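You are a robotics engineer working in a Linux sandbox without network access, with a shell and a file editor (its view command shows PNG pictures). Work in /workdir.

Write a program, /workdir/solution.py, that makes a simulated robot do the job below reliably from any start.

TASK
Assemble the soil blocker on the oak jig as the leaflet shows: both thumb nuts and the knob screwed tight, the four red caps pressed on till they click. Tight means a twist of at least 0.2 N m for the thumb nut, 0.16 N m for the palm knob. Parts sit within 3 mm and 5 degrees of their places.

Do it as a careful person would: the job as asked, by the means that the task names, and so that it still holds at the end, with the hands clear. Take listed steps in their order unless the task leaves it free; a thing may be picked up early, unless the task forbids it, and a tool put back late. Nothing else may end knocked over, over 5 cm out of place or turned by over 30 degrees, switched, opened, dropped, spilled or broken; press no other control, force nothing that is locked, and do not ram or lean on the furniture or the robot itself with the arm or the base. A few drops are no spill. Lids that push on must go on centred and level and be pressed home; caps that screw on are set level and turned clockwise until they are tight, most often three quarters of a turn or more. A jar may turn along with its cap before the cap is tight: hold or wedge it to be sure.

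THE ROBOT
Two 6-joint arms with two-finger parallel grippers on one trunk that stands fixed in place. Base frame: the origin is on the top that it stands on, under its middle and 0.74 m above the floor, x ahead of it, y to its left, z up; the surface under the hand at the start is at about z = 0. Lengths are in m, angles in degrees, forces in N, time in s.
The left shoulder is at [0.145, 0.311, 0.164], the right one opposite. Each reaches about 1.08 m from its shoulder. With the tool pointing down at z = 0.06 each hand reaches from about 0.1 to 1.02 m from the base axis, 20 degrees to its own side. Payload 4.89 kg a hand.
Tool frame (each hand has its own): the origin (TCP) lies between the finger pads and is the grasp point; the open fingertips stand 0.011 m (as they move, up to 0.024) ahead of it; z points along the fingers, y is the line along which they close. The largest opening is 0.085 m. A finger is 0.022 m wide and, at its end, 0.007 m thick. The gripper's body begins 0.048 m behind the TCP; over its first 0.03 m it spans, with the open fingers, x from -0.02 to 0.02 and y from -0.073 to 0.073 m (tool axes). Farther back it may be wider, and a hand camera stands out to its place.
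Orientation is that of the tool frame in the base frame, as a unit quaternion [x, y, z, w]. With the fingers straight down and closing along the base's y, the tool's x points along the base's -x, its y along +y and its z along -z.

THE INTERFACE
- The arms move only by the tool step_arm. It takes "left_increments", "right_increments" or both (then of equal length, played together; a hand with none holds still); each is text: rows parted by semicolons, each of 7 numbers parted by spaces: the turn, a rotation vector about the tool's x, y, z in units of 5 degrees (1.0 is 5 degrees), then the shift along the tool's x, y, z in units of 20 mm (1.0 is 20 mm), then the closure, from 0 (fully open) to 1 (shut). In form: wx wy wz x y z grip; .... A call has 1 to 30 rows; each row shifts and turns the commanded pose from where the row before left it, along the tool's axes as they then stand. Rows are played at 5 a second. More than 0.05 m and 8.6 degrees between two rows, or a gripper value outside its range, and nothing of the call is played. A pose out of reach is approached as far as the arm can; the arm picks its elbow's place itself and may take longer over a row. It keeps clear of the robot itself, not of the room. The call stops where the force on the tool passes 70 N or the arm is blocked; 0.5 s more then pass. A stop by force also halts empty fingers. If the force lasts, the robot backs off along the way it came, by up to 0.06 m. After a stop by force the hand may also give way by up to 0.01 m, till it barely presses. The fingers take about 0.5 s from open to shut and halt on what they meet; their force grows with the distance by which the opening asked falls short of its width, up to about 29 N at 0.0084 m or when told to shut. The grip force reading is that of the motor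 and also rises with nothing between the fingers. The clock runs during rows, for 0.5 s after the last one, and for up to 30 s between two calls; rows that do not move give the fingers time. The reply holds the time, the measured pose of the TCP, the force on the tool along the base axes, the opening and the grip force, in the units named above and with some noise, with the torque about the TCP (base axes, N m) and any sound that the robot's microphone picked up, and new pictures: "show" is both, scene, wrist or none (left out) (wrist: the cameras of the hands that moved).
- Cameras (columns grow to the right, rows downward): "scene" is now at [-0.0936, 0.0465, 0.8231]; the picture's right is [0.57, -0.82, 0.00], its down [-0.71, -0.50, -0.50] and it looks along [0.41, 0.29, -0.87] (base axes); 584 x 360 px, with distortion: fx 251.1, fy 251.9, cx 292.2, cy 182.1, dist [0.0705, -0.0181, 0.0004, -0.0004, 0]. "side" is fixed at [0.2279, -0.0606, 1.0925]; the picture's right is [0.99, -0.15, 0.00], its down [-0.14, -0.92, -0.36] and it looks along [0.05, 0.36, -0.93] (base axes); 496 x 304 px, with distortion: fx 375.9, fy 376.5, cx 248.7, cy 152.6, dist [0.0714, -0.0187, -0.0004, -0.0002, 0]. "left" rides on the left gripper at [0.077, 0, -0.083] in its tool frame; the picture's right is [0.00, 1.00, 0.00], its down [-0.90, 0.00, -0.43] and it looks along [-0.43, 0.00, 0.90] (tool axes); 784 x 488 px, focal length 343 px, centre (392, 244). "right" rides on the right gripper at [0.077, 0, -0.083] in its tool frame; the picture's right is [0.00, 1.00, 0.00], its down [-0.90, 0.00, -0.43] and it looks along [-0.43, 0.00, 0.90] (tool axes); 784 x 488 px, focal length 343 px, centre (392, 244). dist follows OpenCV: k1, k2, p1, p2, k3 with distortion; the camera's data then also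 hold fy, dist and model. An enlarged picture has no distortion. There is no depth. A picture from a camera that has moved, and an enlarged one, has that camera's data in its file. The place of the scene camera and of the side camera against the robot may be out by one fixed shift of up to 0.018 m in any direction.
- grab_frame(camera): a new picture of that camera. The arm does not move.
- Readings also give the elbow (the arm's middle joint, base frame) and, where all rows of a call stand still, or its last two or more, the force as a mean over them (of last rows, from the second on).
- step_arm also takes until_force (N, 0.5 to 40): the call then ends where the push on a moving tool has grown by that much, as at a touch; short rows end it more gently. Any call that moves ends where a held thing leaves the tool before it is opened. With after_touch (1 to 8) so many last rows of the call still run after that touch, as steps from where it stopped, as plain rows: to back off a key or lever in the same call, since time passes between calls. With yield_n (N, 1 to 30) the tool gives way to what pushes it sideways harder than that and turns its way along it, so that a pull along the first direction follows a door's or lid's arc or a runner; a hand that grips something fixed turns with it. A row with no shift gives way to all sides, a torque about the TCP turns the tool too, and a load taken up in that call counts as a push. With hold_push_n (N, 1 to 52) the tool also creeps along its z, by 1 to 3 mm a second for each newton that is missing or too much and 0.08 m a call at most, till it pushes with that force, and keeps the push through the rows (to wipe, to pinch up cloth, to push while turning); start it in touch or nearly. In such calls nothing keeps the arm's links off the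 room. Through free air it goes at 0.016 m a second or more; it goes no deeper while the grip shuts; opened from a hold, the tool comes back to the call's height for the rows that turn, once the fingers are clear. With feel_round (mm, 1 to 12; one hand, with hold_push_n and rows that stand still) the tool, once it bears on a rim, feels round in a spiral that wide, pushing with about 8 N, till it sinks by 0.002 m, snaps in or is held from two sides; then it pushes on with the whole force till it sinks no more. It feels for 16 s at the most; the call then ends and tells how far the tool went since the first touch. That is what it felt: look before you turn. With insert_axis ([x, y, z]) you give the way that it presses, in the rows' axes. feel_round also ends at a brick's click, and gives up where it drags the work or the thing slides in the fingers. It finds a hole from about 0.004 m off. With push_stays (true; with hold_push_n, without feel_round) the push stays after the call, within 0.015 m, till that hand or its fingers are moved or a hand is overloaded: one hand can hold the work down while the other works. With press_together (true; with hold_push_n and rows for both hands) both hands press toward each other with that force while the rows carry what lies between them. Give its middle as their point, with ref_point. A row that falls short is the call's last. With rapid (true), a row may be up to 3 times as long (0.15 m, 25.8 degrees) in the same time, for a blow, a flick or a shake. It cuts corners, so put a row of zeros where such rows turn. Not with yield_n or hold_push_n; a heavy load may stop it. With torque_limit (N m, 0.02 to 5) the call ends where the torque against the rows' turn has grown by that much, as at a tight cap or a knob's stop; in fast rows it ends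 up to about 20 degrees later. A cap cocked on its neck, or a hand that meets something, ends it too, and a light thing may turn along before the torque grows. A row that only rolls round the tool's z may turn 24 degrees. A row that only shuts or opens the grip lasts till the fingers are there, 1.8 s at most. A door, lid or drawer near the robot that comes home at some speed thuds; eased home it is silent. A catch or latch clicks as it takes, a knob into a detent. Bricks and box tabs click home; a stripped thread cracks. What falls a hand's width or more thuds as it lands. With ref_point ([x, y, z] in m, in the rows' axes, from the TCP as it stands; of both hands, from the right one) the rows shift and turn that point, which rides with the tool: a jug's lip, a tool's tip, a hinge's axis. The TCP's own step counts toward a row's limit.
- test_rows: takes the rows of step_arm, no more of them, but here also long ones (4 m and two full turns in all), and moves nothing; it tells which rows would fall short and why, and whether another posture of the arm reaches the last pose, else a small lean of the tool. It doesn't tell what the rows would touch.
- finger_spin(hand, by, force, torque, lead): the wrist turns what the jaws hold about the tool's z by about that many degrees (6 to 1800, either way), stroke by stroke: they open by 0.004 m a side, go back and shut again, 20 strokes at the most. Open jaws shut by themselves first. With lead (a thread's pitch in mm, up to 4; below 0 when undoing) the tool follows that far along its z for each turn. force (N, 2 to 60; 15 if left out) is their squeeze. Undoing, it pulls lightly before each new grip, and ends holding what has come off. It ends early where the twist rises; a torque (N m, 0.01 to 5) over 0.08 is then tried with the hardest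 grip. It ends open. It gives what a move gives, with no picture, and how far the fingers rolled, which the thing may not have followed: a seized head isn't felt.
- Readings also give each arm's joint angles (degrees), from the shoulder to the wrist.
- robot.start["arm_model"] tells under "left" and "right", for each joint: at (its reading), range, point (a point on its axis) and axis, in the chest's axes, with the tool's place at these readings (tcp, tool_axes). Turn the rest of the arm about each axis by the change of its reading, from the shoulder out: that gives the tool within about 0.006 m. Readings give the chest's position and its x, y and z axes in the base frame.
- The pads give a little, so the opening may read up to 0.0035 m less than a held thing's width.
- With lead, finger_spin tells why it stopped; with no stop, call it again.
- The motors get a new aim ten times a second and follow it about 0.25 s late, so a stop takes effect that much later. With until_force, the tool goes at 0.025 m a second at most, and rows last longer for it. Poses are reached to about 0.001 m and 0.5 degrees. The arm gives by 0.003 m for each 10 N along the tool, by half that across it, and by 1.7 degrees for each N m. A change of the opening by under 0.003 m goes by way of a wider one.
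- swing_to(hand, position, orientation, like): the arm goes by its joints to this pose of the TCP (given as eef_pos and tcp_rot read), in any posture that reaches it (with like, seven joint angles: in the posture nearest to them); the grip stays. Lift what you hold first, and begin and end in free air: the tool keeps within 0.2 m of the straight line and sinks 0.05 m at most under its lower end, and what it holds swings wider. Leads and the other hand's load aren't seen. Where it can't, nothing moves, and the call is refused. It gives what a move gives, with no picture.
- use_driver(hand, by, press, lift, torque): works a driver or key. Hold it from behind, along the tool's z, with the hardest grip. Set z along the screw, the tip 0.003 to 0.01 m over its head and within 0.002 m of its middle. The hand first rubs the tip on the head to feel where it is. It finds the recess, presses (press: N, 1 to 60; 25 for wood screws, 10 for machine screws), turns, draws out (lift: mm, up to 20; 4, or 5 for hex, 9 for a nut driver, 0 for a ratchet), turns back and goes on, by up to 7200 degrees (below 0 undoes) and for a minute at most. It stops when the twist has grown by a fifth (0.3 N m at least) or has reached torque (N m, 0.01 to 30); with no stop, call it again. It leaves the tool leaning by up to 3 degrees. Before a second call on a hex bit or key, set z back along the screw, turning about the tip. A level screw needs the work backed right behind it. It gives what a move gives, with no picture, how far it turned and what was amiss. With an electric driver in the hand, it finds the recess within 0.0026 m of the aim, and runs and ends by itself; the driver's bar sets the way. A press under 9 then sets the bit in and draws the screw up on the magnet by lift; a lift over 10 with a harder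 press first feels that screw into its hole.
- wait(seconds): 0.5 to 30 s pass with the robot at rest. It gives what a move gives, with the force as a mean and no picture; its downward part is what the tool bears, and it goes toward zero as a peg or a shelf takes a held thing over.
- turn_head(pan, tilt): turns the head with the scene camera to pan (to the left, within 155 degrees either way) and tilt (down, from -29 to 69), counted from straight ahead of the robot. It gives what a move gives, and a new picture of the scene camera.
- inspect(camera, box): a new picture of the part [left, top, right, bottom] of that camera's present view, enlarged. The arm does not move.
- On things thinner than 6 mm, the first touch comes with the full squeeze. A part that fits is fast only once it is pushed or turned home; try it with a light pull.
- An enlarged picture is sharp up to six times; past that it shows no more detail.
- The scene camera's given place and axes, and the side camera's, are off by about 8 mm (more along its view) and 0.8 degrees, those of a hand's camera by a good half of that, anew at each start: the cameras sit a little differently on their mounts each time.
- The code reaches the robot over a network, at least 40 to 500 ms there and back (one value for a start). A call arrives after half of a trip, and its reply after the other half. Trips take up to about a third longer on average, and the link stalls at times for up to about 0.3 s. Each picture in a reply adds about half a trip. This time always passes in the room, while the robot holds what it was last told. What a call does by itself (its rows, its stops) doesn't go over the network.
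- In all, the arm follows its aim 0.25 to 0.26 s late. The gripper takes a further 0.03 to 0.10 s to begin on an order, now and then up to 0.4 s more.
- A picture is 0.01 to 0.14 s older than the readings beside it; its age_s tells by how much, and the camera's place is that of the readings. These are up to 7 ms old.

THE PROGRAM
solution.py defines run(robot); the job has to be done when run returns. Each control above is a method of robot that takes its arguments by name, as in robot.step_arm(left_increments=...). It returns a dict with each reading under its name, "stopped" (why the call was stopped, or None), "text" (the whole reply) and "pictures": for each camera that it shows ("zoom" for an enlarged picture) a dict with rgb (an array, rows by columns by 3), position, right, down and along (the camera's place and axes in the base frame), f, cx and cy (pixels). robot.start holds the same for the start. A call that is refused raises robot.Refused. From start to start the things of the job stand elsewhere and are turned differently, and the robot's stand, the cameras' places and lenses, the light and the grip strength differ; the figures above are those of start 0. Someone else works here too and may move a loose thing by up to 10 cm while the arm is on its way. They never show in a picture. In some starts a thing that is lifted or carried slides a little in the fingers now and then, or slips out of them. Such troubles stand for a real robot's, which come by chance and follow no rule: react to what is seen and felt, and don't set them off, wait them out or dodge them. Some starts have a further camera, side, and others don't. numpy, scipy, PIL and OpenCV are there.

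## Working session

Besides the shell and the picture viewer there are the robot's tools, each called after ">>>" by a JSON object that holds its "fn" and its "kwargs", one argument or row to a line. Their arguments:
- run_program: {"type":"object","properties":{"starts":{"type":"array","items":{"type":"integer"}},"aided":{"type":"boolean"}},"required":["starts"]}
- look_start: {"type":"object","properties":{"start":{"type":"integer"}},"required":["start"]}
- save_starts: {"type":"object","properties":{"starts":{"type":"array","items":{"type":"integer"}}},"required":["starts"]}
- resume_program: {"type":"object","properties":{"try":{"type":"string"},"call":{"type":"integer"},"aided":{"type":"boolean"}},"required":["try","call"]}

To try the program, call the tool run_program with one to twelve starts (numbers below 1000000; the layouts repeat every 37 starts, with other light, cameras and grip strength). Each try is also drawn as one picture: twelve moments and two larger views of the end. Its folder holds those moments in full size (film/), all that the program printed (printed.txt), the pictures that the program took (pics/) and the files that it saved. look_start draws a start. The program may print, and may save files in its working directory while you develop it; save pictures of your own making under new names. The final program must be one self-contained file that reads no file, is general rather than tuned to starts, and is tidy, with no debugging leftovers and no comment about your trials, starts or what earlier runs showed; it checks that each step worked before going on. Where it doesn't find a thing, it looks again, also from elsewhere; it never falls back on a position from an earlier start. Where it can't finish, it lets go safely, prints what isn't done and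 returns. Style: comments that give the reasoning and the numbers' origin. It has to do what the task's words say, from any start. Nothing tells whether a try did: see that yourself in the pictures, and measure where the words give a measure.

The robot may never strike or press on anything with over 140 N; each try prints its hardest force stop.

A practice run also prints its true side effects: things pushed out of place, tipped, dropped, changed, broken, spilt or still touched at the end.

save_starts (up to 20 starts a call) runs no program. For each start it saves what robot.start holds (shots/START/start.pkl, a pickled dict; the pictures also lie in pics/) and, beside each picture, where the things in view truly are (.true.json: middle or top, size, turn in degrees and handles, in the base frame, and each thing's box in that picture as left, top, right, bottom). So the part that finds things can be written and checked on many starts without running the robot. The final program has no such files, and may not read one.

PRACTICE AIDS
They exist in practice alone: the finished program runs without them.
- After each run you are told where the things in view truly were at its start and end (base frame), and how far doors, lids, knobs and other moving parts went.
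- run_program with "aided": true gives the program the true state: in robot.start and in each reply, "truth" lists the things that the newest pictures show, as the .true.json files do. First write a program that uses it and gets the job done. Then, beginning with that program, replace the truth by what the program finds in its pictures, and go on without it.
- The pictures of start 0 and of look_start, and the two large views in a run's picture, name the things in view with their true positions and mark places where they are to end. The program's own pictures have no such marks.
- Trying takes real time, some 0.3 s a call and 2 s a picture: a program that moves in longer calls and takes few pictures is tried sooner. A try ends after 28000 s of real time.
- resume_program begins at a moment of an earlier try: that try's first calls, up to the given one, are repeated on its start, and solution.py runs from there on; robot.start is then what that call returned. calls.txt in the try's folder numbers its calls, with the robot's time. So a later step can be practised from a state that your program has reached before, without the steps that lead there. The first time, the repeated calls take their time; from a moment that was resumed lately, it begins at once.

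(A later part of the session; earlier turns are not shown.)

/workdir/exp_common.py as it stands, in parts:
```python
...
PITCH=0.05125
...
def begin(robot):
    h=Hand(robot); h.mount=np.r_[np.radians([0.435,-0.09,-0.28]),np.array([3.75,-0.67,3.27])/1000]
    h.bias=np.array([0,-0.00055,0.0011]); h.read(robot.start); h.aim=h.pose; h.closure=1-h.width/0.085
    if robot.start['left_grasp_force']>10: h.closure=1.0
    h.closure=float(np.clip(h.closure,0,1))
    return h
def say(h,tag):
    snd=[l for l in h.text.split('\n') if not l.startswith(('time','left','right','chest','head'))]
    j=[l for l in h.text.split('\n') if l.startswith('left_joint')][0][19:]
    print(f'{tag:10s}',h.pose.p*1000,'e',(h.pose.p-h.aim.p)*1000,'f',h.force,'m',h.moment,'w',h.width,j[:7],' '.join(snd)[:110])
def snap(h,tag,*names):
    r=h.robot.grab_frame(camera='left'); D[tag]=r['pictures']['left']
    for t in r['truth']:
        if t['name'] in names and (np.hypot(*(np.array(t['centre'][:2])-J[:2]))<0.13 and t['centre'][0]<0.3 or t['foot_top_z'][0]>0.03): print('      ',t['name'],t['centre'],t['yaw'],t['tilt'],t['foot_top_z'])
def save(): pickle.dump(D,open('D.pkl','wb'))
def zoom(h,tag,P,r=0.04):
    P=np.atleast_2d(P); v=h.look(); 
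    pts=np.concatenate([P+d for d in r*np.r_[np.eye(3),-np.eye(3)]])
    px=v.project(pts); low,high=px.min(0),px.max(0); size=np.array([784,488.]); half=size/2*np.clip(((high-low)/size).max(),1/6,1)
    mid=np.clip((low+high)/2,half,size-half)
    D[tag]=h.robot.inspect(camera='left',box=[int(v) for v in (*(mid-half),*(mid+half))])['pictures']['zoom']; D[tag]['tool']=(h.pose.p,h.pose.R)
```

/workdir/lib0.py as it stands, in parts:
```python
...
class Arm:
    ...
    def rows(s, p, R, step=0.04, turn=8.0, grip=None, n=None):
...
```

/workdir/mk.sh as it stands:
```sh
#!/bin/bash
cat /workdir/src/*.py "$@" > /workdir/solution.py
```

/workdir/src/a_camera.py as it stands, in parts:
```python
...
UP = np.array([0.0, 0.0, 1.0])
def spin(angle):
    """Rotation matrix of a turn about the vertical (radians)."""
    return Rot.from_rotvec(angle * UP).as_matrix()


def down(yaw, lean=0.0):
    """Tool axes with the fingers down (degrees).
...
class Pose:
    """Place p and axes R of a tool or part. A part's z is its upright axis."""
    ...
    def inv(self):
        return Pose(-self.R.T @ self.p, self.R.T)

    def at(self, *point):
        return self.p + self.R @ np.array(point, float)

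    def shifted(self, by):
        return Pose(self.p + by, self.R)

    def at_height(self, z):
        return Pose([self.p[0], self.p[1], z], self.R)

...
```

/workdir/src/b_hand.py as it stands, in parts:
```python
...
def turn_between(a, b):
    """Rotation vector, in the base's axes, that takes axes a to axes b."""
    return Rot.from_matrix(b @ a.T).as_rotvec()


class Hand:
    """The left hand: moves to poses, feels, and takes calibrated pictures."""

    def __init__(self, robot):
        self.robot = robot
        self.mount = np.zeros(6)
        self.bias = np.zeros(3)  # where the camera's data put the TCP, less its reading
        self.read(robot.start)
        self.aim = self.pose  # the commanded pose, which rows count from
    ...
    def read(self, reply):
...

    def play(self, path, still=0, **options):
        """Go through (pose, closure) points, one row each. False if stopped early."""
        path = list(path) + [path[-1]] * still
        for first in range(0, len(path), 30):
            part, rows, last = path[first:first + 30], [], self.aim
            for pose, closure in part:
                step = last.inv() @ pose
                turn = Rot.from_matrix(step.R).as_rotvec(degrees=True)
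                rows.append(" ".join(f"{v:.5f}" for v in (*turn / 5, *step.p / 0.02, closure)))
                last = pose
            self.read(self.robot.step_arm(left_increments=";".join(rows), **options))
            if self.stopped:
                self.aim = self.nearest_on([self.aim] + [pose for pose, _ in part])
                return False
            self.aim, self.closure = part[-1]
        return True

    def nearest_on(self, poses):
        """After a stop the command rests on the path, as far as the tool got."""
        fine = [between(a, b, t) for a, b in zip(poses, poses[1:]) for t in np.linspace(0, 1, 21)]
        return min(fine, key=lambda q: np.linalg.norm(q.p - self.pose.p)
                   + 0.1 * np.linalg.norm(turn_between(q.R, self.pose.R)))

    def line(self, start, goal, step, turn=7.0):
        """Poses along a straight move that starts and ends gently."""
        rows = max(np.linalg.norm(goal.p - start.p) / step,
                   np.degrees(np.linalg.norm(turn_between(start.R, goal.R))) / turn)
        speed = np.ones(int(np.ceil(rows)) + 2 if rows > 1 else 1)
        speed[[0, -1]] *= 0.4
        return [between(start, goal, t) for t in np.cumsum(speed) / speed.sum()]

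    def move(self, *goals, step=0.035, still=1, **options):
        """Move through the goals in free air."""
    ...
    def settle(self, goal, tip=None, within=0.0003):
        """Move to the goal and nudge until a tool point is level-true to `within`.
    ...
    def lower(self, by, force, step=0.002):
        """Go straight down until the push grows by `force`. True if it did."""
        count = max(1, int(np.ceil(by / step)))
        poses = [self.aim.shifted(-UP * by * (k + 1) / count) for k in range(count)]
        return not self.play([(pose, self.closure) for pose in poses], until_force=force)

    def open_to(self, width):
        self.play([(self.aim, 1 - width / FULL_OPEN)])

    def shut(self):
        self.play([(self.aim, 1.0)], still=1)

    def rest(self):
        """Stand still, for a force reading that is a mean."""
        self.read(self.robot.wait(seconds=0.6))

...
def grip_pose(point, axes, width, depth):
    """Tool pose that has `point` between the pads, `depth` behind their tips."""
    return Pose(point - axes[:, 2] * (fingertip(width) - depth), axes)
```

View /workdir/v/m1.png

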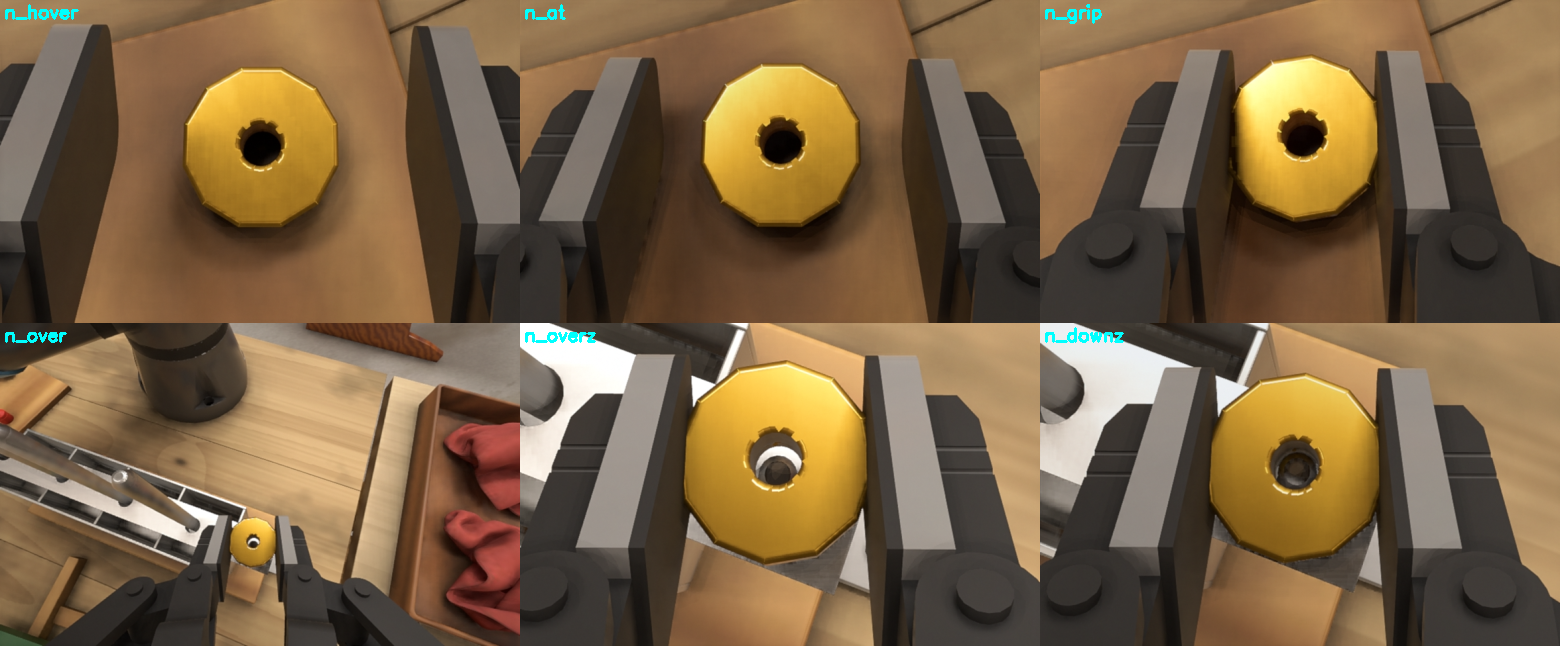

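>>> {"fn": "resume_program", "kwargs": {
  "try": "015_start0",
  "call": 360,
  "aided": true
}}

```text
start 0: the program ran to its end; ended at 526 s after 34 calls; force stops 0; side effects: sb nut0 is still touched; picture: runs/016_start0/film.png
truly, at the start (base frame, m): four-cell mould middle [0.494, 0.533, 0.053], turned -89.0 degrees; guide bar middle [0.354, 0.464, 0.019], turned -85.0 degrees; press bar middle [0.414, 0.468, 0.025], turned -85.0 degrees; ejector middle [0.529, 0.319, 0.077], turned -100.0 degrees; spring middle [0.328, 0.198, 0.041], turned 81.0 degrees; ejector middle [0.608, 0.305, 0.077], turned -100.0 degrees; spring middle [0.318, 0.135, 0.041], turned 81.0 degrees; ejector middle [0.515, 0.24, 0.077], turned -100.0 degrees; spring middle [0.384, 0.189, 0.041], turned 81.0 degrees; ejector middle [0.594, 0.226, 0.077], turned -100.0 degrees; spring middle [0.374, 0.126, 0.041], turned 81.0 degrees; push cap middle [0.215, 0.216, 0.016], turned 81.0 degrees; push cap middle [0.205, 0.152, 0.016], turned 81.0 degrees; push cap middle [0.271, 0.207, 0.016], turned 81.0 degrees; push cap middle [0.261, 0.143, 0.016], turned 81.0 degrees; thumb nut middle [0.159, 0.224, 0.015], turned 81.0 degrees
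truly, at the end (base frame, m): four-cell mould middle [0.262, 0.471, 0.073], turned -90.0 degrees; guide bar middle [0.263, 0.471, 0.11], turned -90.0 degrees; press bar middle [0.413, 0.468, 0.025], turned -85.0 degrees; ejector middle [0.263, 0.547, 0.129], turned -180.0 degrees; spring middle [0.328, 0.198, 0.041], turned 81.0 degrees; ejector middle [0.263, 0.445, 0.129], turned -180.0 degrees; spring middle [0.318, 0.135, 0.041], turned 81.0 degrees; ejector middle [0.263, 0.496, 0.129], turned -180.0 degrees; spring middle [0.384, 0.189, 0.041], turned 81.0 degrees; spring middle [0.374, 0.126, 0.041], turned 81.0 degrees; push cap middle [0.215, 0.216, 0.016], turned 81.0 degrees; push cap middle [0.205, 0.152, 0.016], turned 81.0 degrees; push cap middle [0.271, 0.207, 0.016], turned 81.0 degrees; push cap middle [0.261, 0.143, 0.016], turned 81.0 degrees; thumb nut middle [0.262, 0.591, 0.127], turned 9.0 degrees; thumb nut middle [0.149, 0.161, 0.015], turned 81.0 degrees
s0 0.00    [272.4  587.25 147.7 ] e [0.01 0.59 0.1 ] f [ 0.3 -0.8  0.3] m [-0.01  0.04  0.01] w 0.024 [-38.7, 
       thumb nut [0.263, 0.59, 0.128] 102.0 0 [0.121, 0.135]
s1 -0.01   [272.4  587.25 146.9 ] e [ 0.01  0.59 -0.7 ] f [0.4 0.4 0.2] m [ 0.03  0.02 -0.01] w 0.0255 [-38.7, 
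s2 -0.02   [272.8  587.45 147.5 ] e [ 0.41  0.79 -0.1 ] f [0.  0.9 0.5] m [ 0.03 -0.02 -0.03] w 0.0262 [-38.6, 
s3 -0.04   [272.5  588.35 147.7 ] e [0.11 1.69 0.1 ] f [0.2 1.7 0.8] m [ 0.06  0.01 -0.06] w 0.024 [-38.9, 
       thumb nut [0.264, 0.591, 0.128] 9.0 0 [0.121, 0.135]
s4 -0.01   [272.   588.35 147.7 ] e [-0.39  1.69  0.1 ] f [-1.4 -1.   4. ] m [-0.01  0.05  0.  ] w 0.0249 [-38.7, 
s5 0.02    [272.3  588.45 147.3 ] e [-0.09  1.79 -0.3 ] f [ 2.4 -1.3 -0.7] m [ 0.04 -0.01  0.03] w 0.026 [-38.9, 
s6 -0.01   [272.2  588.55 147.7 ] e [-0.19  1.89  0.1 ] f [ 1.6 -4.6  0.7] m [-0.01  0.04  0.03] w 0.024 [-39.0, 
       thumb nut [0.262, 0.591, 0.127] -80.0 0 [0.12, 0.134]
s7 0.03    [271.9  588.35 147.5 ] e [-0.49  1.69 -0.1 ] f [ 1.7 -3.5  0.1] m [0.02 0.02 0.06] w 0.0245 [-38.9, 
s8 0.04    [272.2  588.55 146.8 ] e [-0.19  1.89 -0.8 ] f [ 1.  -4.8 -0.7] m [-0.12  0.01  0.08] w 0.0256 [-38.9, 
s9 -0.02   [271.8  588.45 147.3 ] e [-0.59  1.79 -0.3 ] f [-0.5 -5.9  0.8] m [-0.16 -0.01  0.03] w 0.0262 [-39.0, 
       thumb nut [0.262, 0.591, 0.127] 171.0 0 [0.12, 0.134]
s10 0.05   [272.2  588.35 147.2 ] e [-0.19  1.69 -0.4 ] f [ 2.2 -7.9  0.2] m [-0.15 -0.09  0.12] w 0.0239 [-39.0, 
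s11 0.04   [271.8  588.35 146.7 ] e [-0.59  1.69 -0.9 ] f [ 1.7 -8.5  1.2] m [-0.12 -0.04  0.11] w 0.0239 [-39.0, 
s12 0.04   [271.   588.95 147.1 ] e [-1.39  2.29 -0.5 ] f [ -1.9 -10.1   1.5] m [-0.11 -0.04  0.12] w 0.0241 [-39.2, 
       thumb nut [0.262, 0.591, 0.127] 57.0 0 [0.12, 0.134]
s13 0.04   [270.9  588.75 147.5 ] e [-1.49  2.09 -0.1 ] f [ -0.2 -10.1   2.9] m [-0.22  0.05  0.12] w 0.024 [-39.2,
```

```bash
cd /workdir; cat > e8.py <<'EOF'
def run(robot):
    h=begin(robot)
    S=np.array([0.40,0.45,0.2])
    def about(pose,deg,dz=0): 
        R=spin(np.radians(deg)); return Pose(S+R@(pose.p-S)+UP*dz,R@pose.R)
    start=grip_pose(S,down(20,45),0.025,0.011)
    h.move(start); say(h,'start')
    T=(0.1,0.3,0.5,0.7,0.9,1)
    def rep(tag):
        print(tag,(h.pose.p-h.aim.p)*1000,np.degrees(turn_between(h.aim.R,h.pose.R)))
    for k in range(10):
        h.play([(about(start,-32*t),0.5) for t in T],still=2)
        h.play([(about(start,-32*(1-t)),0.5) for t in T],still=2)
        if k%3==0: rep('two calls')
    for k in range(10):
        h.play([(about(start,-32*t),0.5) for t in T]+[(about(start,-32*(1-t)),0.5) for t in T],still=2)
        if k%3==0: rep('one call')
    for k in range(10):
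        h.play([(about(start,-32*t),0.5) for t in T])
        h.play([(about(start,-32*(1-t)),0.5) for t in T])
        if k%3==0: rep('no still')
    for k in range(10):
        h.play([(start,1.0)]); h.play([(start,0.5)])
        if k%3==0: rep('grip')
    for k in range(10):
        h.play([(start.shifted(np.array([0,0.06*t,0])),0.5) for t in T],still=2)
        h.play([(start.shifted(np.array([0,0.06*(1-t),0])),0.5) for t in T],still=2)
        if k%3==0: rep('shift')
    print(h.text)
EOF
./mk.sh exp_common.py e8.py
```

```text
(no output)
```

>>> {"fn": "run_program", "kwargs": {
  "starts": [0],
  "aided": true
}}

```text
start 0: the program ran to its end; ended at 198 s after 91 calls; force stops 0; side effects: none; picture: runs/017_start0/film.png
truly, at the start (base frame, m): four-cell mould middle [0.494, 0.533, 0.053], turned -89.0 degrees; guide bar middle [0.354, 0.464, 0.019], turned -85.0 degrees; press bar middle [0.414, 0.468, 0.025], turned -85.0 degrees; ejector middle [0.529, 0.319, 0.077], turned -100.0 degrees; spring middle [0.328, 0.198, 0.041], turned 81.0 degrees; ejector middle [0.608, 0.305, 0.077], turned -100.0 degrees; spring middle [0.318, 0.135, 0.041], turned 81.0 degrees; ejector middle [0.515, 0.24, 0.077], turned -100.0 degrees; spring middle [0.384, 0.189, 0.041], turned 81.0 degrees; ejector middle [0.594, 0.226, 0.077], turned -100.0 degrees; spring middle [0.374, 0.126, 0.041], turned 81.0 degrees; push cap middle [0.215, 0.216, 0.016], turned 81.0 degrees; push cap middle [0.205, 0.152, 0.016], turned 81.0 degrees; push cap middle [0.271, 0.207, 0.016], turned 81.0 degrees; push cap middle [0.261, 0.143, 0.016], turned 81.0 degrees; thumb nut middle [0.159, 0.224, 0.015], turned 81.0 degrees
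truly, at the end (base frame, m): four-cell mould middle [0.494, 0.533, 0.053], turned -89.0 degrees; guide bar middle [0.354, 0.464, 0.019], turned -85.0 degrees; press bar middle [0.414, 0.468, 0.025], turned -85.0 degrees; ejector middle [0.529, 0.319, 0.077], turned -100.0 degrees; spring middle [0.328, 0.198, 0.041], turned 81.0 degrees; ejector middle [0.608, 0.305, 0.077], turned -100.0 degrees; spring middle [0.318, 0.135, 0.041], turned 81.0 degrees; ejector middle [0.515, 0.24, 0.077], turned -100.0 degrees; spring middle [0.384, 0.189, 0.041], turned 81.0 degrees; ejector middle [0.594, 0.226, 0.077], turned -100.0 degrees; spring middle [0.374, 0.126, 0.041], turned 81.0 degrees; push cap middle [0.215, 0.216, 0.016], turned 81.0 degrees; push cap middle [0.205, 0.152, 0.016], turned 81.0 degrees; push cap middle [0.271, 0.207, 0.016], turned 81.0 degrees; push cap middle [0.261, 0.143, 0.016], turned 81.0 degrees; thumb nut middle [0.159, 0.224, 0.015], turned 81.0 degrees
start      [407.6  452.65 209.5 ] e [-1.1  -0.52  0.24] f [0.2 0.1 0.1] m [ 0.02  0.05 -0.02] w 0.085 [-25.2, 
two calls [ 0.6  -0.22  0.04] [ 0.03  0.01 -0.07]
two calls [2.8  0.18 0.34] [-0.18 -0.02  0.02]
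two calls [ 3.2  -0.72  0.64] [-0.08  0.36 -0.18]
two calls [ 4.3  -0.12 -0.06] [-0.02  0.   -0.17]
one call [5.7  0.08 0.14] [ 0.19 -0.07  0.  ]
one call [ 6.8   1.08 -0.46] [ 0.09  0.28 -0.11]
one call [ 8.8  -0.02 -0.46] [-0.02  0.26 -0.07]
one call [ 9.2   0.28 -0.26] [-0.01 -0.36 -0.02]
no still [11.    1.08  0.14] [ 0.11  0.13 -0.12]
no still [12.6   0.78  0.04] [ 0.15 -0.18  0.16]
no still [13.3   0.98  0.34] [ 0.18 -0.22 -0.11]
no still [15.    1.28  0.84] [ 0.34  0.07 -0.2 ]
grip [15.1   1.18  0.74] [ 0.13  0.03 -0.11]
grip [15.1   1.18  0.74] [ 0.13  0.03 -0.11]
grip [15.1   1.18  0.74] [ 0.24  0.05 -0.15]
grip [15.1   1.18  0.74] [ 0.24  0.05 -0.15]
shift [14.9   1.28  0.34] [ 0.13  0.03 -0.11]
shift [14.7   1.28  0.94] [ 0.13  0.03 -0.11]
shift [14.6   0.18  0.44] [ 0.13  0.03 -0.11]
shift [15.3   1.78  0.54] [ 0.13  0.03 -0.11]
time: 198.0
left_eef_pos: [0.424, 0.4555, 0.2087]
left_tcp_rot: [-0.16, 0.91, -0.065, -0.377]
left_contact_force: [0.1, 0.1, 0.4]
left_mean force: [0.24, -0.3, 0.2]
left_moment: [-0.03, -0.01, 0.04]
left_width: 0.0428
left_grasp_force: 0.0
left_joint angles: [-24.6, 10.3, 0.0, 99.3, 64.8, 93.4, -3.2]
left_elbow: [0.1304, 0.4463, 0.5829]
right_eef_pos: [0.3866, 0.0382, 0.3204]
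right_tcp_rot: [0.0, 1.0, 0.0, 0.0]
right_contact_force: [-1.1, 0.5, -0.3]
right_mean force: [0.07, 0.13, 0.13]
right_moment: [0.02, 0.0, 0.0]
right_width: 0.0854
right_grasp_force: 0.1
right_joint angles: [40.7, 7.5, 0.0, 85.9, 93.3, 90.0, 40.7]
right_elbow: [0.0953, -0.3759, 0.5839]
left joints allow a turn about the tool's z of: [170.0, -170.0]
chest position: [-0.0, -0.0001, 0.164]
chest axes: [[1.0, 0.0, 0.0], [0.0, 1.0, 0.0], [0.0, 0.0, 1.0]]
head pan, tilt: [35.0, 59.9]
```

```bash
cd /workdir; python3 - <<'EOF'
s=open('src/b_hand.py').read()
s=s.replace('''                step = last.inv() @ pose
                turn = Rot.from_matrix(step.R).as_rotvec(degrees=True)
                rows.append(" ".join(f"{v:.5f}" for v in (*turn / 5, *step.p / 0.02, closure)))
''','''                rows.append(row(last.inv() @ pose, closure))
''')
s=s.replace('''class Hand:''','''def row(step, closure):
    """The row for a step. A row shifts while it turns, so it is the step's twist."""
    turn = Rot.from_matrix(step.R).as_rotvec()
    bend = np.cross(turn, step.p)
    shift = step.p - bend / 2 + np.cross(turn, bend) / 12
    return " ".join(f"{v:.5f}" for v in (*np.degrees(turn) / 5, *shift / 0.02, closure))


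class Hand:''')
open('src/b_hand.py','w').write(s)
EOF
cat > e8.py <<'EOF'
def run(robot):
    h=begin(robot)
    def rep(tag):
        print(tag,(h.pose.p-h.aim.p)*1000,np.degrees(turn_between(h.aim.R,h.pose.R)))
    def go(g): h.play([(p,0.5) for p in h.line(h.aim,g,0.035)],still=2)
    a=Pose([0.45,0.45,0.25],down(20,45)); b=Pose([0.45,0.25,0.25],down(-40,25)); c=Pose([0.55,0.35,0.33],down(90,0))
    for k in range(6):
        go(a); rep('a'); go(b); go(c)
EOF
./mk.sh exp_common.py e8.py
```

```text
(no output)
```

>>> {"fn": "run_program", "kwargs": {
  "starts": [0],
  "aided": true
}}

```text
start 0: the program ran to its end; ended at 76 s after 18 calls; force stops 0; side effects: none; picture: runs/018_start0/film.png
truly, at the start (base frame, m): four-cell mould middle [0.494, 0.533, 0.053], turned -89.0 degrees; guide bar middle [0.354, 0.464, 0.019], turned -85.0 degrees; press bar middle [0.414, 0.468, 0.025], turned -85.0 degrees; ejector middle [0.529, 0.319, 0.077], turned -100.0 degrees; spring middle [0.328, 0.198, 0.041], turned 81.0 degrees; ejector middle [0.608, 0.305, 0.077], turned -100.0 degrees; spring middle [0.318, 0.135, 0.041], turned 81.0 degrees; ejector middle [0.515, 0.24, 0.077], turned -100.0 degrees; spring middle [0.384, 0.189, 0.041], turned 81.0 degrees; ejector middle [0.594, 0.226, 0.077], turned -100.0 degrees; spring middle [0.374, 0.126, 0.041], turned 81.0 degrees; push cap middle [0.215, 0.216, 0.016], turned 81.0 degrees; push cap middle [0.205, 0.152, 0.016], turned 81.0 degrees; push cap middle [0.271, 0.207, 0.016], turned 81.0 degrees; push cap middle [0.261, 0.143, 0.016], turned 81.0 degrees; thumb nut middle [0.159, 0.224, 0.015], turned 81.0 degrees
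truly, at the end (base frame, m): four-cell mould middle [0.494, 0.533, 0.053], turned -89.0 degrees; guide bar middle [0.354, 0.464, 0.019], turned -85.0 degrees; press bar middle [0.414, 0.468, 0.025], turned -85.0 degrees; ejector middle [0.529, 0.319, 0.077], turned -100.0 degrees; spring middle [0.328, 0.198, 0.041], turned 81.0 degrees; ejector middle [0.608, 0.305, 0.077], turned -100.0 degrees; spring middle [0.318, 0.135, 0.041], turned 81.0 degrees; ejector middle [0.515, 0.24, 0.077], turned -100.0 degrees; spring middle [0.384, 0.189, 0.041], turned 81.0 degrees; ejector middle [0.594, 0.226, 0.077], turned -100.0 degrees; spring middle [0.374, 0.126, 0.041], turned 81.0 degrees; push cap middle [0.215, 0.216, 0.016], turned 81.0 degrees; push cap middle [0.205, 0.152, 0.016], turned 81.0 degrees; push cap middle [0.271, 0.207, 0.016], turned 81.0 degrees; push cap middle [0.261, 0.143, 0.016], turned 81.0 degrees; thumb nut middle [0.159, 0.224, 0.015], turned 81.0 degrees
a [ 1.2  -0.65  0.5 ] [ 0.19  0.04 -0.26]
a [15.   -7.15 -0.3 ] [-0.06 -0.22  0.24]
a [ 29.5  -14.85  -2.7 ] [-0.03 -0.26 -0.03]
a [ 42.8  -21.55  -4.6 ] [-0.39 -0.32 -0.  ]
a [ 56.2  -28.45  -6.5 ] [-0.29 -0.37  0.23]
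a [ 70.6  -36.45  -8.  ] [-0.24 -0.29  0.06]
```

```bash
cd /workdir; python3 - <<'EOF'
s=open('src/b_hand.py').read()
s=s.replace('''    """The row for a step. A row shifts while it turns, so it is the step's twist."""
    turn = Rot.from_matrix(step.R).as_rotvec()
    bend = np.cross(turn, step.p)
    shift = step.p - bend / 2 + np.cross(turn, bend) / 12
    return " ".join(f"{v:.5f}" for v in (*np.degrees(turn) / 5, *shift / 0.02, closure))
''','''    turn = Rot.from_matrix(step.R).as_rotvec()
    return " ".join(f"{v:.5f}" for v in (*np.degrees(turn) / 5, *step.p / 0.02, closure))
''')
open('src/b_hand.py','w').write(s)
EOF
cat > e8.py <<'EOF'
def run(robot):
    h=begin(robot)
    def test(r,n=3):
        a=h.pose
        for k in range(n): h.read(robot.step_arm(left_increments=';'.join([' '.join(f'{v:.5f}' for v in r)+' 0']*30)))
        d=a.inv()@h.pose
        print(r,np.round(np.r_[Rot.from_matrix(d.R).as_rotvec(degrees=True)/5,d.p/0.02]/30/n,4).tolist())
    test([0,0,0,0.004,-0.014,0.0008]); test([0,0,0,-0.002,0.016,-0.0065]); test([0.004,-0.014,0.027,0,0,0]); test([-0.004,0.016,-0.023,0,0,0])
    h.aim=h.pose
    def rep(tag):
        print(tag,(h.pose.p-h.aim.p)*1000,np.degrees(turn_between(h.aim.R,h.pose.R)))
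    def go(g): h.play([(p,0.5) for p in h.line(h.aim,g,0.035)],still=2)
    a=Pose([0.45,0.45,0.25],down(20,45)); b=Pose([0.45,0.25,0.25],down(-40,25)); c=Pose([0.55,0.35,0.33],down(90,0))
    for k in range(5):
        go(a); rep('a'); go(b); go(c)
EOF
./mk.sh exp_common.py e8.py
```

```text
(no output)
```

>>> {"fn": "run_program", "kwargs": {
  "starts": [0],
  "aided": true
}}

```text
start 0: the program ran to its end; ended at 144 s after 27 calls; force stops 0; side effects: none; picture: runs/019_start0/film.png
truly, at the start (base frame, m): four-cell mould middle [0.494, 0.533, 0.053], turned -89.0 degrees; guide bar middle [0.354, 0.464, 0.019], turned -85.0 degrees; press bar middle [0.414, 0.468, 0.025], turned -85.0 degrees; ejector middle [0.529, 0.319, 0.077], turned -100.0 degrees; spring middle [0.328, 0.198, 0.041], turned 81.0 degrees; ejector middle [0.608, 0.305, 0.077], turned -100.0 degrees; spring middle [0.318, 0.135, 0.041], turned 81.0 degrees; ejector middle [0.515, 0.24, 0.077], turned -100.0 degrees; spring middle [0.384, 0.189, 0.041], turned 81.0 degrees; ejector middle [0.594, 0.226, 0.077], turned -100.0 degrees; spring middle [0.374, 0.126, 0.041], turned 81.0 degrees; push cap middle [0.215, 0.216, 0.016], turned 81.0 degrees; push cap middle [0.205, 0.152, 0.016], turned 81.0 degrees; push cap middle [0.271, 0.207, 0.016], turned 81.0 degrees; push cap middle [0.261, 0.143, 0.016], turned 81.0 degrees; thumb nut middle [0.159, 0.224, 0.015], turned 81.0 degrees
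truly, at the end (base frame, m): four-cell mould middle [0.494, 0.533, 0.053], turned -89.0 degrees; guide bar middle [0.354, 0.464, 0.019], turned -85.0 degrees; press bar middle [0.414, 0.468, 0.025], turned -85.0 degrees; ejector middle [0.529, 0.319, 0.077], turned -100.0 degrees; spring middle [0.328, 0.198, 0.041], turned 81.0 degrees; ejector middle [0.608, 0.305, 0.077], turned -100.0 degrees; spring middle [0.318, 0.135, 0.041], turned 81.0 degrees; ejector middle [0.515, 0.24, 0.077], turned -100.0 degrees; spring middle [0.384, 0.189, 0.041], turned 81.0 degrees; ejector middle [0.594, 0.226, 0.077], turned -100.0 degrees; spring middle [0.374, 0.126, 0.041], turned 81.0 degrees; push cap middle [0.215, 0.216, 0.016], turned 81.0 degrees; push cap middle [0.205, 0.152, 0.016], turned 81.0 degrees; push cap middle [0.271, 0.207, 0.016], turned 81.0 degrees; push cap middle [0.261, 0.143, 0.016], turned 81.0 degrees; thumb nut middle [0.159, 0.224, 0.015], turned 81.0 degrees
[0, 0, 0, 0.004, -0.014, 0.0008] [0.0, 0.0, 0.0, 0.0055, -0.0149, 0.0002]
[0, 0, 0, -0.002, 0.016, -0.0065] [0.0, 0.0, 0.0, -0.0005, 0.015, -0.0052]
[0.004, -0.014, 0.027, 0, 0, 0] [0.0038, -0.014, 0.0278, -0.0003, 0.0, 0.0]
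[-0.004, 0.016, -0.023, 0, 0, 0] [-0.0038, 0.0162, -0.022, 0.0003, -0.0, -0.0001]
a [-0.2  -1.85  0.4 ] [-0.1   0.1  -0.03]
a [ 0.5  -0.65 -0.7 ] [-0.12 -0.12  0.13]
a [ 0.3  -1.55  0.2 ] [-0.08 -0.11  0.23]
a [ 0.4  -1.05 -1.4 ] [-0.1  -0.23  0.14]
a [-0.6  -1.25 -0.4 ] [-0.28 -0.41  0.21]
```

```bash
cd /workdir; python3 - <<'EOF'
s=open('src/b_hand.py').read()
a=s.index('def row(');b=s.index('class Hand:')
s=s[:a]+s[b:]
a=s.index('    def play(');b=s.index('    def nearest_on')
s=s[:a]+'''    def play(self, path, still=0, **options):
        """Go through (pose, closure) points, one row each. False if stopped early."""
        path = list(path) + [path[-1]] * still
        for first in range(0, len(path), 30):
            rows, aims = [], [self.aim]
            for pose, closure in path[first:first + 30]:
                # The robot rounds rows to 0.01 degrees and 0.1 mm. Rounding
                # here lets each row make up what the one before it lost.
                step = aims[-1].inv() @ pose
                turn = Rot.from_matrix(step.R).as_rotvec(degrees=True).round(2)
                shift = step.p.round(4)
                rows.append(" ".join(f"{v:.4f}" for v in (*turn / 5, *shift / 0.02, closure)))
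                aims.append(aims[-1] @ Pose(shift, Rot.from_rotvec(turn, degrees=True).as_matrix()))
            self.read(self.robot.step_arm(left_increments=";".join(rows), **options))
            if self.stopped:
                self.aim = self.nearest_on(aims)
                return False
            self.aim, self.closure = aims[-1], closure
        return True

'''+s[b:]
open('src/b_hand.py','w').write(s)
EOF
cat > e7.py <<'EOF'
def run(robot):
    h=begin(robot)
    S=J+[0.0003,0.1197,0]
    def about(pose,deg,dz=0): 
        R=spin(np.radians(deg)); return Pose(S+R@(pose.p-S)+UP*dz,R@pose.R)
    start=h.aim; A=32
    for k in range(90):
        dz=-0.001*A/360
        h.play([(about(start,-A*t,dz*t),1.0) for t in (0.2,0.4,0.6,0.8,1)],still=2)
        tq=h.moment[2]+np.cross(h.pose.p-S,h.force)[2]
        if k%8==0 or abs(tq)>0.08: say(h,f's{k} {tq:.2f}')
        if k%16==0: snap(h,f's{k}','thumb nut')
        if abs(tq)>0.25: break
        c=1-0.033/0.085
        start=start.shifted(UP*dz)
        h.play([(h.aim,c)]+[(about(start,-A*(1-t)),c) for t in (0.25,0.5,0.75,1)]+[(start,c),(start,1.0)])
    snap(h,f'end','thumb nut')
    h.rest(); print(h.text[:330])
    save()
EOF
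./mk.sh exp_common.py e7.py
```

```text
(no output)
```

>>> {"fn": "resume_program", "kwargs": {
  "try": "015_start0",
  "call": 360,
  "aided": true
}}

```text
start 0: the program ran to its end; ended at 806 s after 150 calls; force stops 0; side effects: sb bridge is still touched; sb nut0 is still touched; picture: runs/020_start0/film.png
truly, at the start (base frame, m): four-cell mould middle [0.494, 0.533, 0.053], turned -89.0 degrees; guide bar middle [0.354, 0.464, 0.019], turned -85.0 degrees; press bar middle [0.414, 0.468, 0.025], turned -85.0 degrees; ejector middle [0.529, 0.319, 0.077], turned -100.0 degrees; spring middle [0.328, 0.198, 0.041], turned 81.0 degrees; ejector middle [0.608, 0.305, 0.077], turned -100.0 degrees; spring middle [0.318, 0.135, 0.041], turned 81.0 degrees; ejector middle [0.515, 0.24, 0.077], turned -100.0 degrees; spring middle [0.384, 0.189, 0.041], turned 81.0 degrees; ejector middle [0.594, 0.226, 0.077], turned -100.0 degrees; spring middle [0.374, 0.126, 0.041], turned 81.0 degrees; push cap middle [0.215, 0.216, 0.016], turned 81.0 degrees; push cap middle [0.205, 0.152, 0.016], turned 81.0 degrees; push cap middle [0.271, 0.207, 0.016], turned 81.0 degrees; push cap middle [0.261, 0.143, 0.016], turned 81.0 degrees; thumb nut middle [0.159, 0.224, 0.015], turned 81.0 degrees
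truly, at the end (base frame, m): four-cell mould middle [0.263, 0.469, 0.073], turned -91.0 degrees; guide bar middle [0.264, 0.469, 0.11], turned -91.0 degrees; press bar middle [0.413, 0.468, 0.025], turned -85.0 degrees; ejector middle [0.263, 0.546, 0.129], turned -180.0 degrees; spring middle [0.328, 0.198, 0.041], turned 81.0 degrees; ejector middle [0.263, 0.444, 0.129], turned -180.0 degrees; spring middle [0.318, 0.135, 0.041], turned 81.0 degrees; ejector middle [0.263, 0.495, 0.129], turned -180.0 degrees; spring middle [0.384, 0.189, 0.041], turned 81.0 degrees; ejector middle [0.263, 0.393, 0.129], turned -180.0 degrees; spring middle [0.374, 0.126, 0.041], turned 81.0 degrees; push cap middle [0.215, 0.216, 0.016], turned 81.0 degrees; push cap middle [0.205, 0.152, 0.016], turned 81.0 degrees; push cap middle [0.271, 0.207, 0.016], turned 81.0 degrees; push cap middle [0.261, 0.143, 0.016], turned 81.0 degrees; thumb nut middle [0.265, 0.589, 0.122], turned 105.0 degrees
s0 -0.04   [273.2  587.05 147.7 ] e [0.76 0.38 0.18] f [-0.1  2.1  0.2] m [ 0.01  0.04 -0.06] w 0.024 [-38.5, 
       thumb nut [0.264, 0.59, 0.128] 102.0 0 [0.121, 0.135]
s8 -0.02   [272.2  586.65 146.8 ] e [-0.13 -0.    0.01] f [ 0.  -1.5 -0.3] m [-0.05  0.05 -0.01] w 0.0257 [-38.6, 
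s16 0.01   [272.7  586.65 146.7 ] e [ 0.29 -0.    0.64] f [-1.6 -0.7  4.6] m [0.03 0.05 0.02] w 0.024 [-38.6, 
       thumb nut [0.263, 0.589, 0.127] -35.0 0 [0.119, 0.134]
s24 -0.03  [272.   586.55 145.  ] e [-0.38 -0.1  -0.4 ] f [ 1.4 -0.8  0.1] m [ 0.    0.   -0.03] w 0.0261 [-38.5, 
s32 -0.06  [272.5  587.05 144.  ] e [ 0.08  0.38 -0.67] f [-0.7 -0.4 -0.2] m [ 0.04  0.01 -0.05] w 0.025 [-38.6, 
       thumb nut [0.263, 0.59, 0.125] -158.0 0 [0.118, 0.132]
s40 0.03   [272.2  587.05 144.4 ] e [-0.14  0.39  0.47] f [0.1 0.  0.3] m [-0.03  0.03  0.03] w 0.0254 [-38.7, 
s48 -0.05  [272.4  587.15 143.  ] e [ 0.04  0.5  -0.2 ] f [-1.  -0.7  0.5] m [-0.02 -0.01 -0.04] w 0.0259 [-38.7, 
       thumb nut [0.263, 0.59, 0.124] 25.0 0 [0.117, 0.131]
s56 0.04   [272.   587.35 142.2 ] e [-0.39  0.72 -0.27] f [-1.  -1.4  1.2] m [ 0.02 -0.09  0.05] w 0.0237 [-38.7, 
s64 -0.04  [272.7  587.25 142.2 ] e [0.31 0.56 0.39] f [-0.5  0.1  0. ] m [ 0.   -0.01 -0.04] w 0.0259 [-38.6, 
       thumb nut [0.262, 0.59, 0.122] -103.0 0 [0.115, 0.129]
s69 0.15   [273.   587.15 141.1 ] e [ 0.57  0.46 -0.27] f [ 0.2 -2.1  0. ] m [ 0.12 -0.12  0.17] w 0.0248 [-38.7, 
s70 0.21   [271.5  587.15 141.5 ] e [-0.95  0.5   0.2 ] f [ 0.3  6.3 -0.2] m [0.06 0.09 0.16] w 0.0247 [-38.8, 
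s71 0.38   [272.1  587.15 140.7 ] e [-0.29  0.5  -0.45] f [-0.7  3.7 -0.5] m [0.06 0.03 0.35] w 0.0245 [-38.8, 
       thumb nut [0.265, 0.589, 0.122] 105.0 0 [0.115, 0.129]
time: 805.7
left_eef_pos: [0.2721, 0.5876, 0.1396]
left_tcp_rot: [0.092, 0.919, 0.038, -0.382]
left_contact_force: [-0.6, 3.7, 1.5]
left_mean force: [-0.54, 3.65, 0.24]
left_moment: [-0.05, 0.04, 0.25]
left_width: 0.0245
left_grasp_force: 29.0
left_joint angles: [-38.8, -3.5, 0.0, 128.3, 92.0, 123.1, -40.3]
left_elbow: [0.043, 0
```

```bash
cd /workdir; tail -1 runs/020_start0/calls.txt; cat > e7b.py <<'EOF'
def run(robot):
    h=begin(robot)
    S=J+[0.0008,0.1197,0]
    def about(pose,deg,dz=0): 
        R=spin(np.radians(deg)); return Pose(S+R@(pose.p-S)+UP*dz,R@pose.R)
    c=1-0.033/0.085
    h.play([(h.aim,c)]); h.move(h.aim.shifted(UP*0.002))
    start=about(h.aim,32); A=32
    for k in range(4):
        h.play([(h.aim,c)]+[(about(start,-A*(1-t)),c) for t in (0.25,0.5,0.75,1)]+[(start,c),(start,1.0)])
        out=[]
        for t in np.arange(1,9)/8:
            h.play([(about(start,-A*t),1.0)],still=2)
            out.append(h.moment[2]+np.cross(h.pose.p-S,h.force)[2])
            if 'sound' in h.text or 'crack' in h.text: print(h.text[:200])
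        print(np.array(out)); snap(h,f's{k}','thumb nut')
    print(h.text)
EOF
./mk.sh exp_common.py e7b.py
```

```text
510 805.7 s wait
```

>>> {"fn": "resume_program", "kwargs": {
  "try": "020_start0",
  "call": 510,
  "aided": true
}}

```text
start 0: the program ran to its end; ended at 865 s after 42 calls; force stops 0; side effects: sb nut0 is still touched; picture: runs/021_start0/film.png
truly, at the start (base frame, m): four-cell mould middle [0.494, 0.533, 0.053], turned -89.0 degrees; guide bar middle [0.354, 0.464, 0.019], turned -85.0 degrees; press bar middle [0.414, 0.468, 0.025], turned -85.0 degrees; ejector middle [0.529, 0.319, 0.077], turned -100.0 degrees; spring middle [0.328, 0.198, 0.041], turned 81.0 degrees; ejector middle [0.608, 0.305, 0.077], turned -100.0 degrees; spring middle [0.318, 0.135, 0.041], turned 81.0 degrees; ejector middle [0.515, 0.24, 0.077], turned -100.0 degrees; spring middle [0.384, 0.189, 0.041], turned 81.0 degrees; ejector middle [0.594, 0.226, 0.077], turned -100.0 degrees; spring middle [0.374, 0.126, 0.041], turned 81.0 degrees; push cap middle [0.215, 0.216, 0.016], turned 81.0 degrees; push cap middle [0.205, 0.152, 0.016], turned 81.0 degrees; push cap middle [0.271, 0.207, 0.016], turned 81.0 degrees; push cap middle [0.261, 0.143, 0.016], turned 81.0 degrees; thumb nut middle [0.159, 0.224, 0.015], turned 81.0 degrees
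truly, at the end (base frame, m): four-cell mould middle [0.263, 0.469, 0.073], turned -91.0 degrees; guide bar middle [0.263, 0.469, 0.11], turned -91.0 degrees; press bar middle [0.413, 0.468, 0.025], turned -85.0 degrees; ejector middle [0.263, 0.546, 0.129], turned 180.0 degrees; spring middle [0.328, 0.198, 0.041], turned 81.0 degrees; ejector middle [0.263, 0.444, 0.129], turned 180.0 degrees; spring middle [0.318, 0.135, 0.041], turned 81.0 degrees; ejector middle [0.263, 0.495, 0.129], turned 180.0 degrees; spring middle [0.384, 0.189, 0.041], turned 81.0 degrees; ejector middle [0.263, 0.393, 0.129], turned 180.0 degrees; spring middle [0.374, 0.126, 0.041], turned 81.0 degrees; push cap middle [0.215, 0.216, 0.016], turned 81.0 degrees; push cap middle [0.205, 0.152, 0.016], turned 81.0 degrees; push cap middle [0.271, 0.207, 0.016], turned 81.0 degrees; push cap middle [0.261, 0.143, 0.016], turned 81.0 degrees; thumb nut middle [0.265, 0.589, 0.122], turned 104.0 degrees
[ 0.17  0.03  0.01 -0.11 -0.04  0.01  0.25  0.22]
       thumb nut [0.265, 0.589, 0.122] 106.0 0 [0.115, 0.129]
[ 0.11  0.1   0.01 -0.02 -0.07 -0.07  0.17  0.24]
       thumb nut [0.265, 0.589, 0.122] 105.0 0 [0.115, 0.129]
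[ 0.13  0.1   0.04 -0.04 -0.02 -0.08  0.18  0.3 ]
       thumb nut [0.265, 0.59, 0.122] 104.0 0 [0.115, 0.129]
[ 0.06  0.11  0.04 -0.   -0.18 -0.11  0.13  0.18]
       thumb nut [0.265, 0.589, 0.122] 104.0 0 [0.115, 0.129]
time: 864.2
left_eef_pos: [0.2716, 0.5877, 0.1418]
left_tcp_rot: [0.094, 0.918, 0.039, -0.382]
left_contact_force: [-1.0, 1.8, 0.0]
left_mean force: [-0.38, 0.42, -0.23]
left_moment: [-0.07, 0.11, 0.17]
left_width: 0.0246
left_grasp_force: 28.7
left_joint angles: [-38.7, -3.7, 0.0, 128.2, 91.7, 123.1, -40.4]
left_elbow: [0.0424, 0.3954, 0.5858]
right_eef_pos: [0.3162, -0.242, 0.3212]
right_tcp_rot: [0.0, 1.0, 0.0, 0.0]
right_contact_force: [0.7, -0.8, -0.2]
right_mean force: [-0.06, -0.07, 0.02]
right_moment: [-0.02, 0.01, -0.01]
right_width: 0.0854
right_grasp_force: 0.0
right_joint angles: [9.4, -29.4, 0.0, 115.2, 85.7, 90.0, 9.4]
right_elbow: [-0.1458, -0.4467, 0.5338]
left joints allow a turn about the tool's z of: [130.0, -210.0]
chest position: [-0.0, -0.0001, 0.164]
chest axes: [[1.0, 0.0, 0.0], [0.0, 1.0, -0.0001], [0.0, 0.0001, 1.0]]
head pan, tilt: [35.0, 59.9]
```

```bash
cd /workdir; cat > e9.py <<'EOF'
def run(robot):
    h=begin(robot)
    h.open_to(0.034); h.move(h.aim.at_height(0.27),step=0.02)
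    G=Pose([0.2634,0.4693,0],spin(np.radians(89.4)))
    for k,xy in enumerate([(0.384,0.189),(0.3282,0.198),(0.374,0.126),(0.318,0.135)]):
        P=np.array([*xy,0.008])
        g=grip_pose(P+UP*0.053,down(0,25),0.015,0.014)
        h.move(h.aim.at_height(0.30),g.at_height(0.30)); h.open_to(0.03); h.settle(g.shifted(UP*0.05)); zoom(h,f's{k}_hover',[P,P+UP*0.065],0.02); h.settle(g); h.shut(); say(h,'shut'); zoom(h,f's{k}_grip',[P,P+UP*0.065],0.02)
        h.move(g.shifted(UP*0.04),step=0.01); h.move(g.at_height(0.30))
        T=G.at((1.5-k)*PITCH,0,0.115)
        t=grip_pose(T+UP*0.053,down(0,25),0.015,0.014)
        h.move(t.at_height(0.30)); h.settle(t.shifted(UP*0.091)); zoom(h,f's{k}_over',[T+UP*0.08,T+UP*0.16],0.02)
        h.lower(0.096,4,0.005); say(h,'down'); print((h.pose.p-t.p)*1000)
        if h.pose.p[2]>t.p[2]+0.005: print('NOT SEATED'); break
        h.open_to(0.03); h.move(h.aim.at_height(0.26),step=0.02); snap(h,f's{k}_done','spring')
    else:
        B=Pose([0.4135,0.4679,0.019],spin(np.radians(94.8)))
        g=grip_pose(B.at(0,0,0.003),down(94.8-180,10),0.024,0.007)
        h.move(h.aim.at_height(0.28),g.at_height(0.28)); h.open_to(0.036); h.settle(g.at_height(0.10)); snap(h,'p_hover'); h.settle(g); h.shut(); say(h,'shut'); snap(h,'p_grip')
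        h.move(g.shifted(UP*0.03),step=0.01);h.move(g.at_height(0.25),step=0.02)
        t=grip_pose(G.at(0,0,0.188),down(89.4-180,10),0.024,0.007)
        h.move(t.at_height(0.25),step=0.02); h.settle(t.shifted(UP*0.026)); h.rest(); say(h,'over'); snap(h,'p_over','press bar')
        h.lower(0.034,4,0.003); say(h,'down'); print((h.pose.p-t.p)*1000);snap(h,'p_down','press bar')
        if h.pose.p[2]<t.p[2]+0.005:
            h.open_to(0.036); h.move(h.aim.at_height(0.27),step=0.02); snap(h,'p_done','press bar','spring')
    h.rest()
    save()
EOF
./mk.sh exp_common.py e9.py; tail -1 runs/021_start0/calls.txt
```

```text
552 864.4 s grab_frame
```

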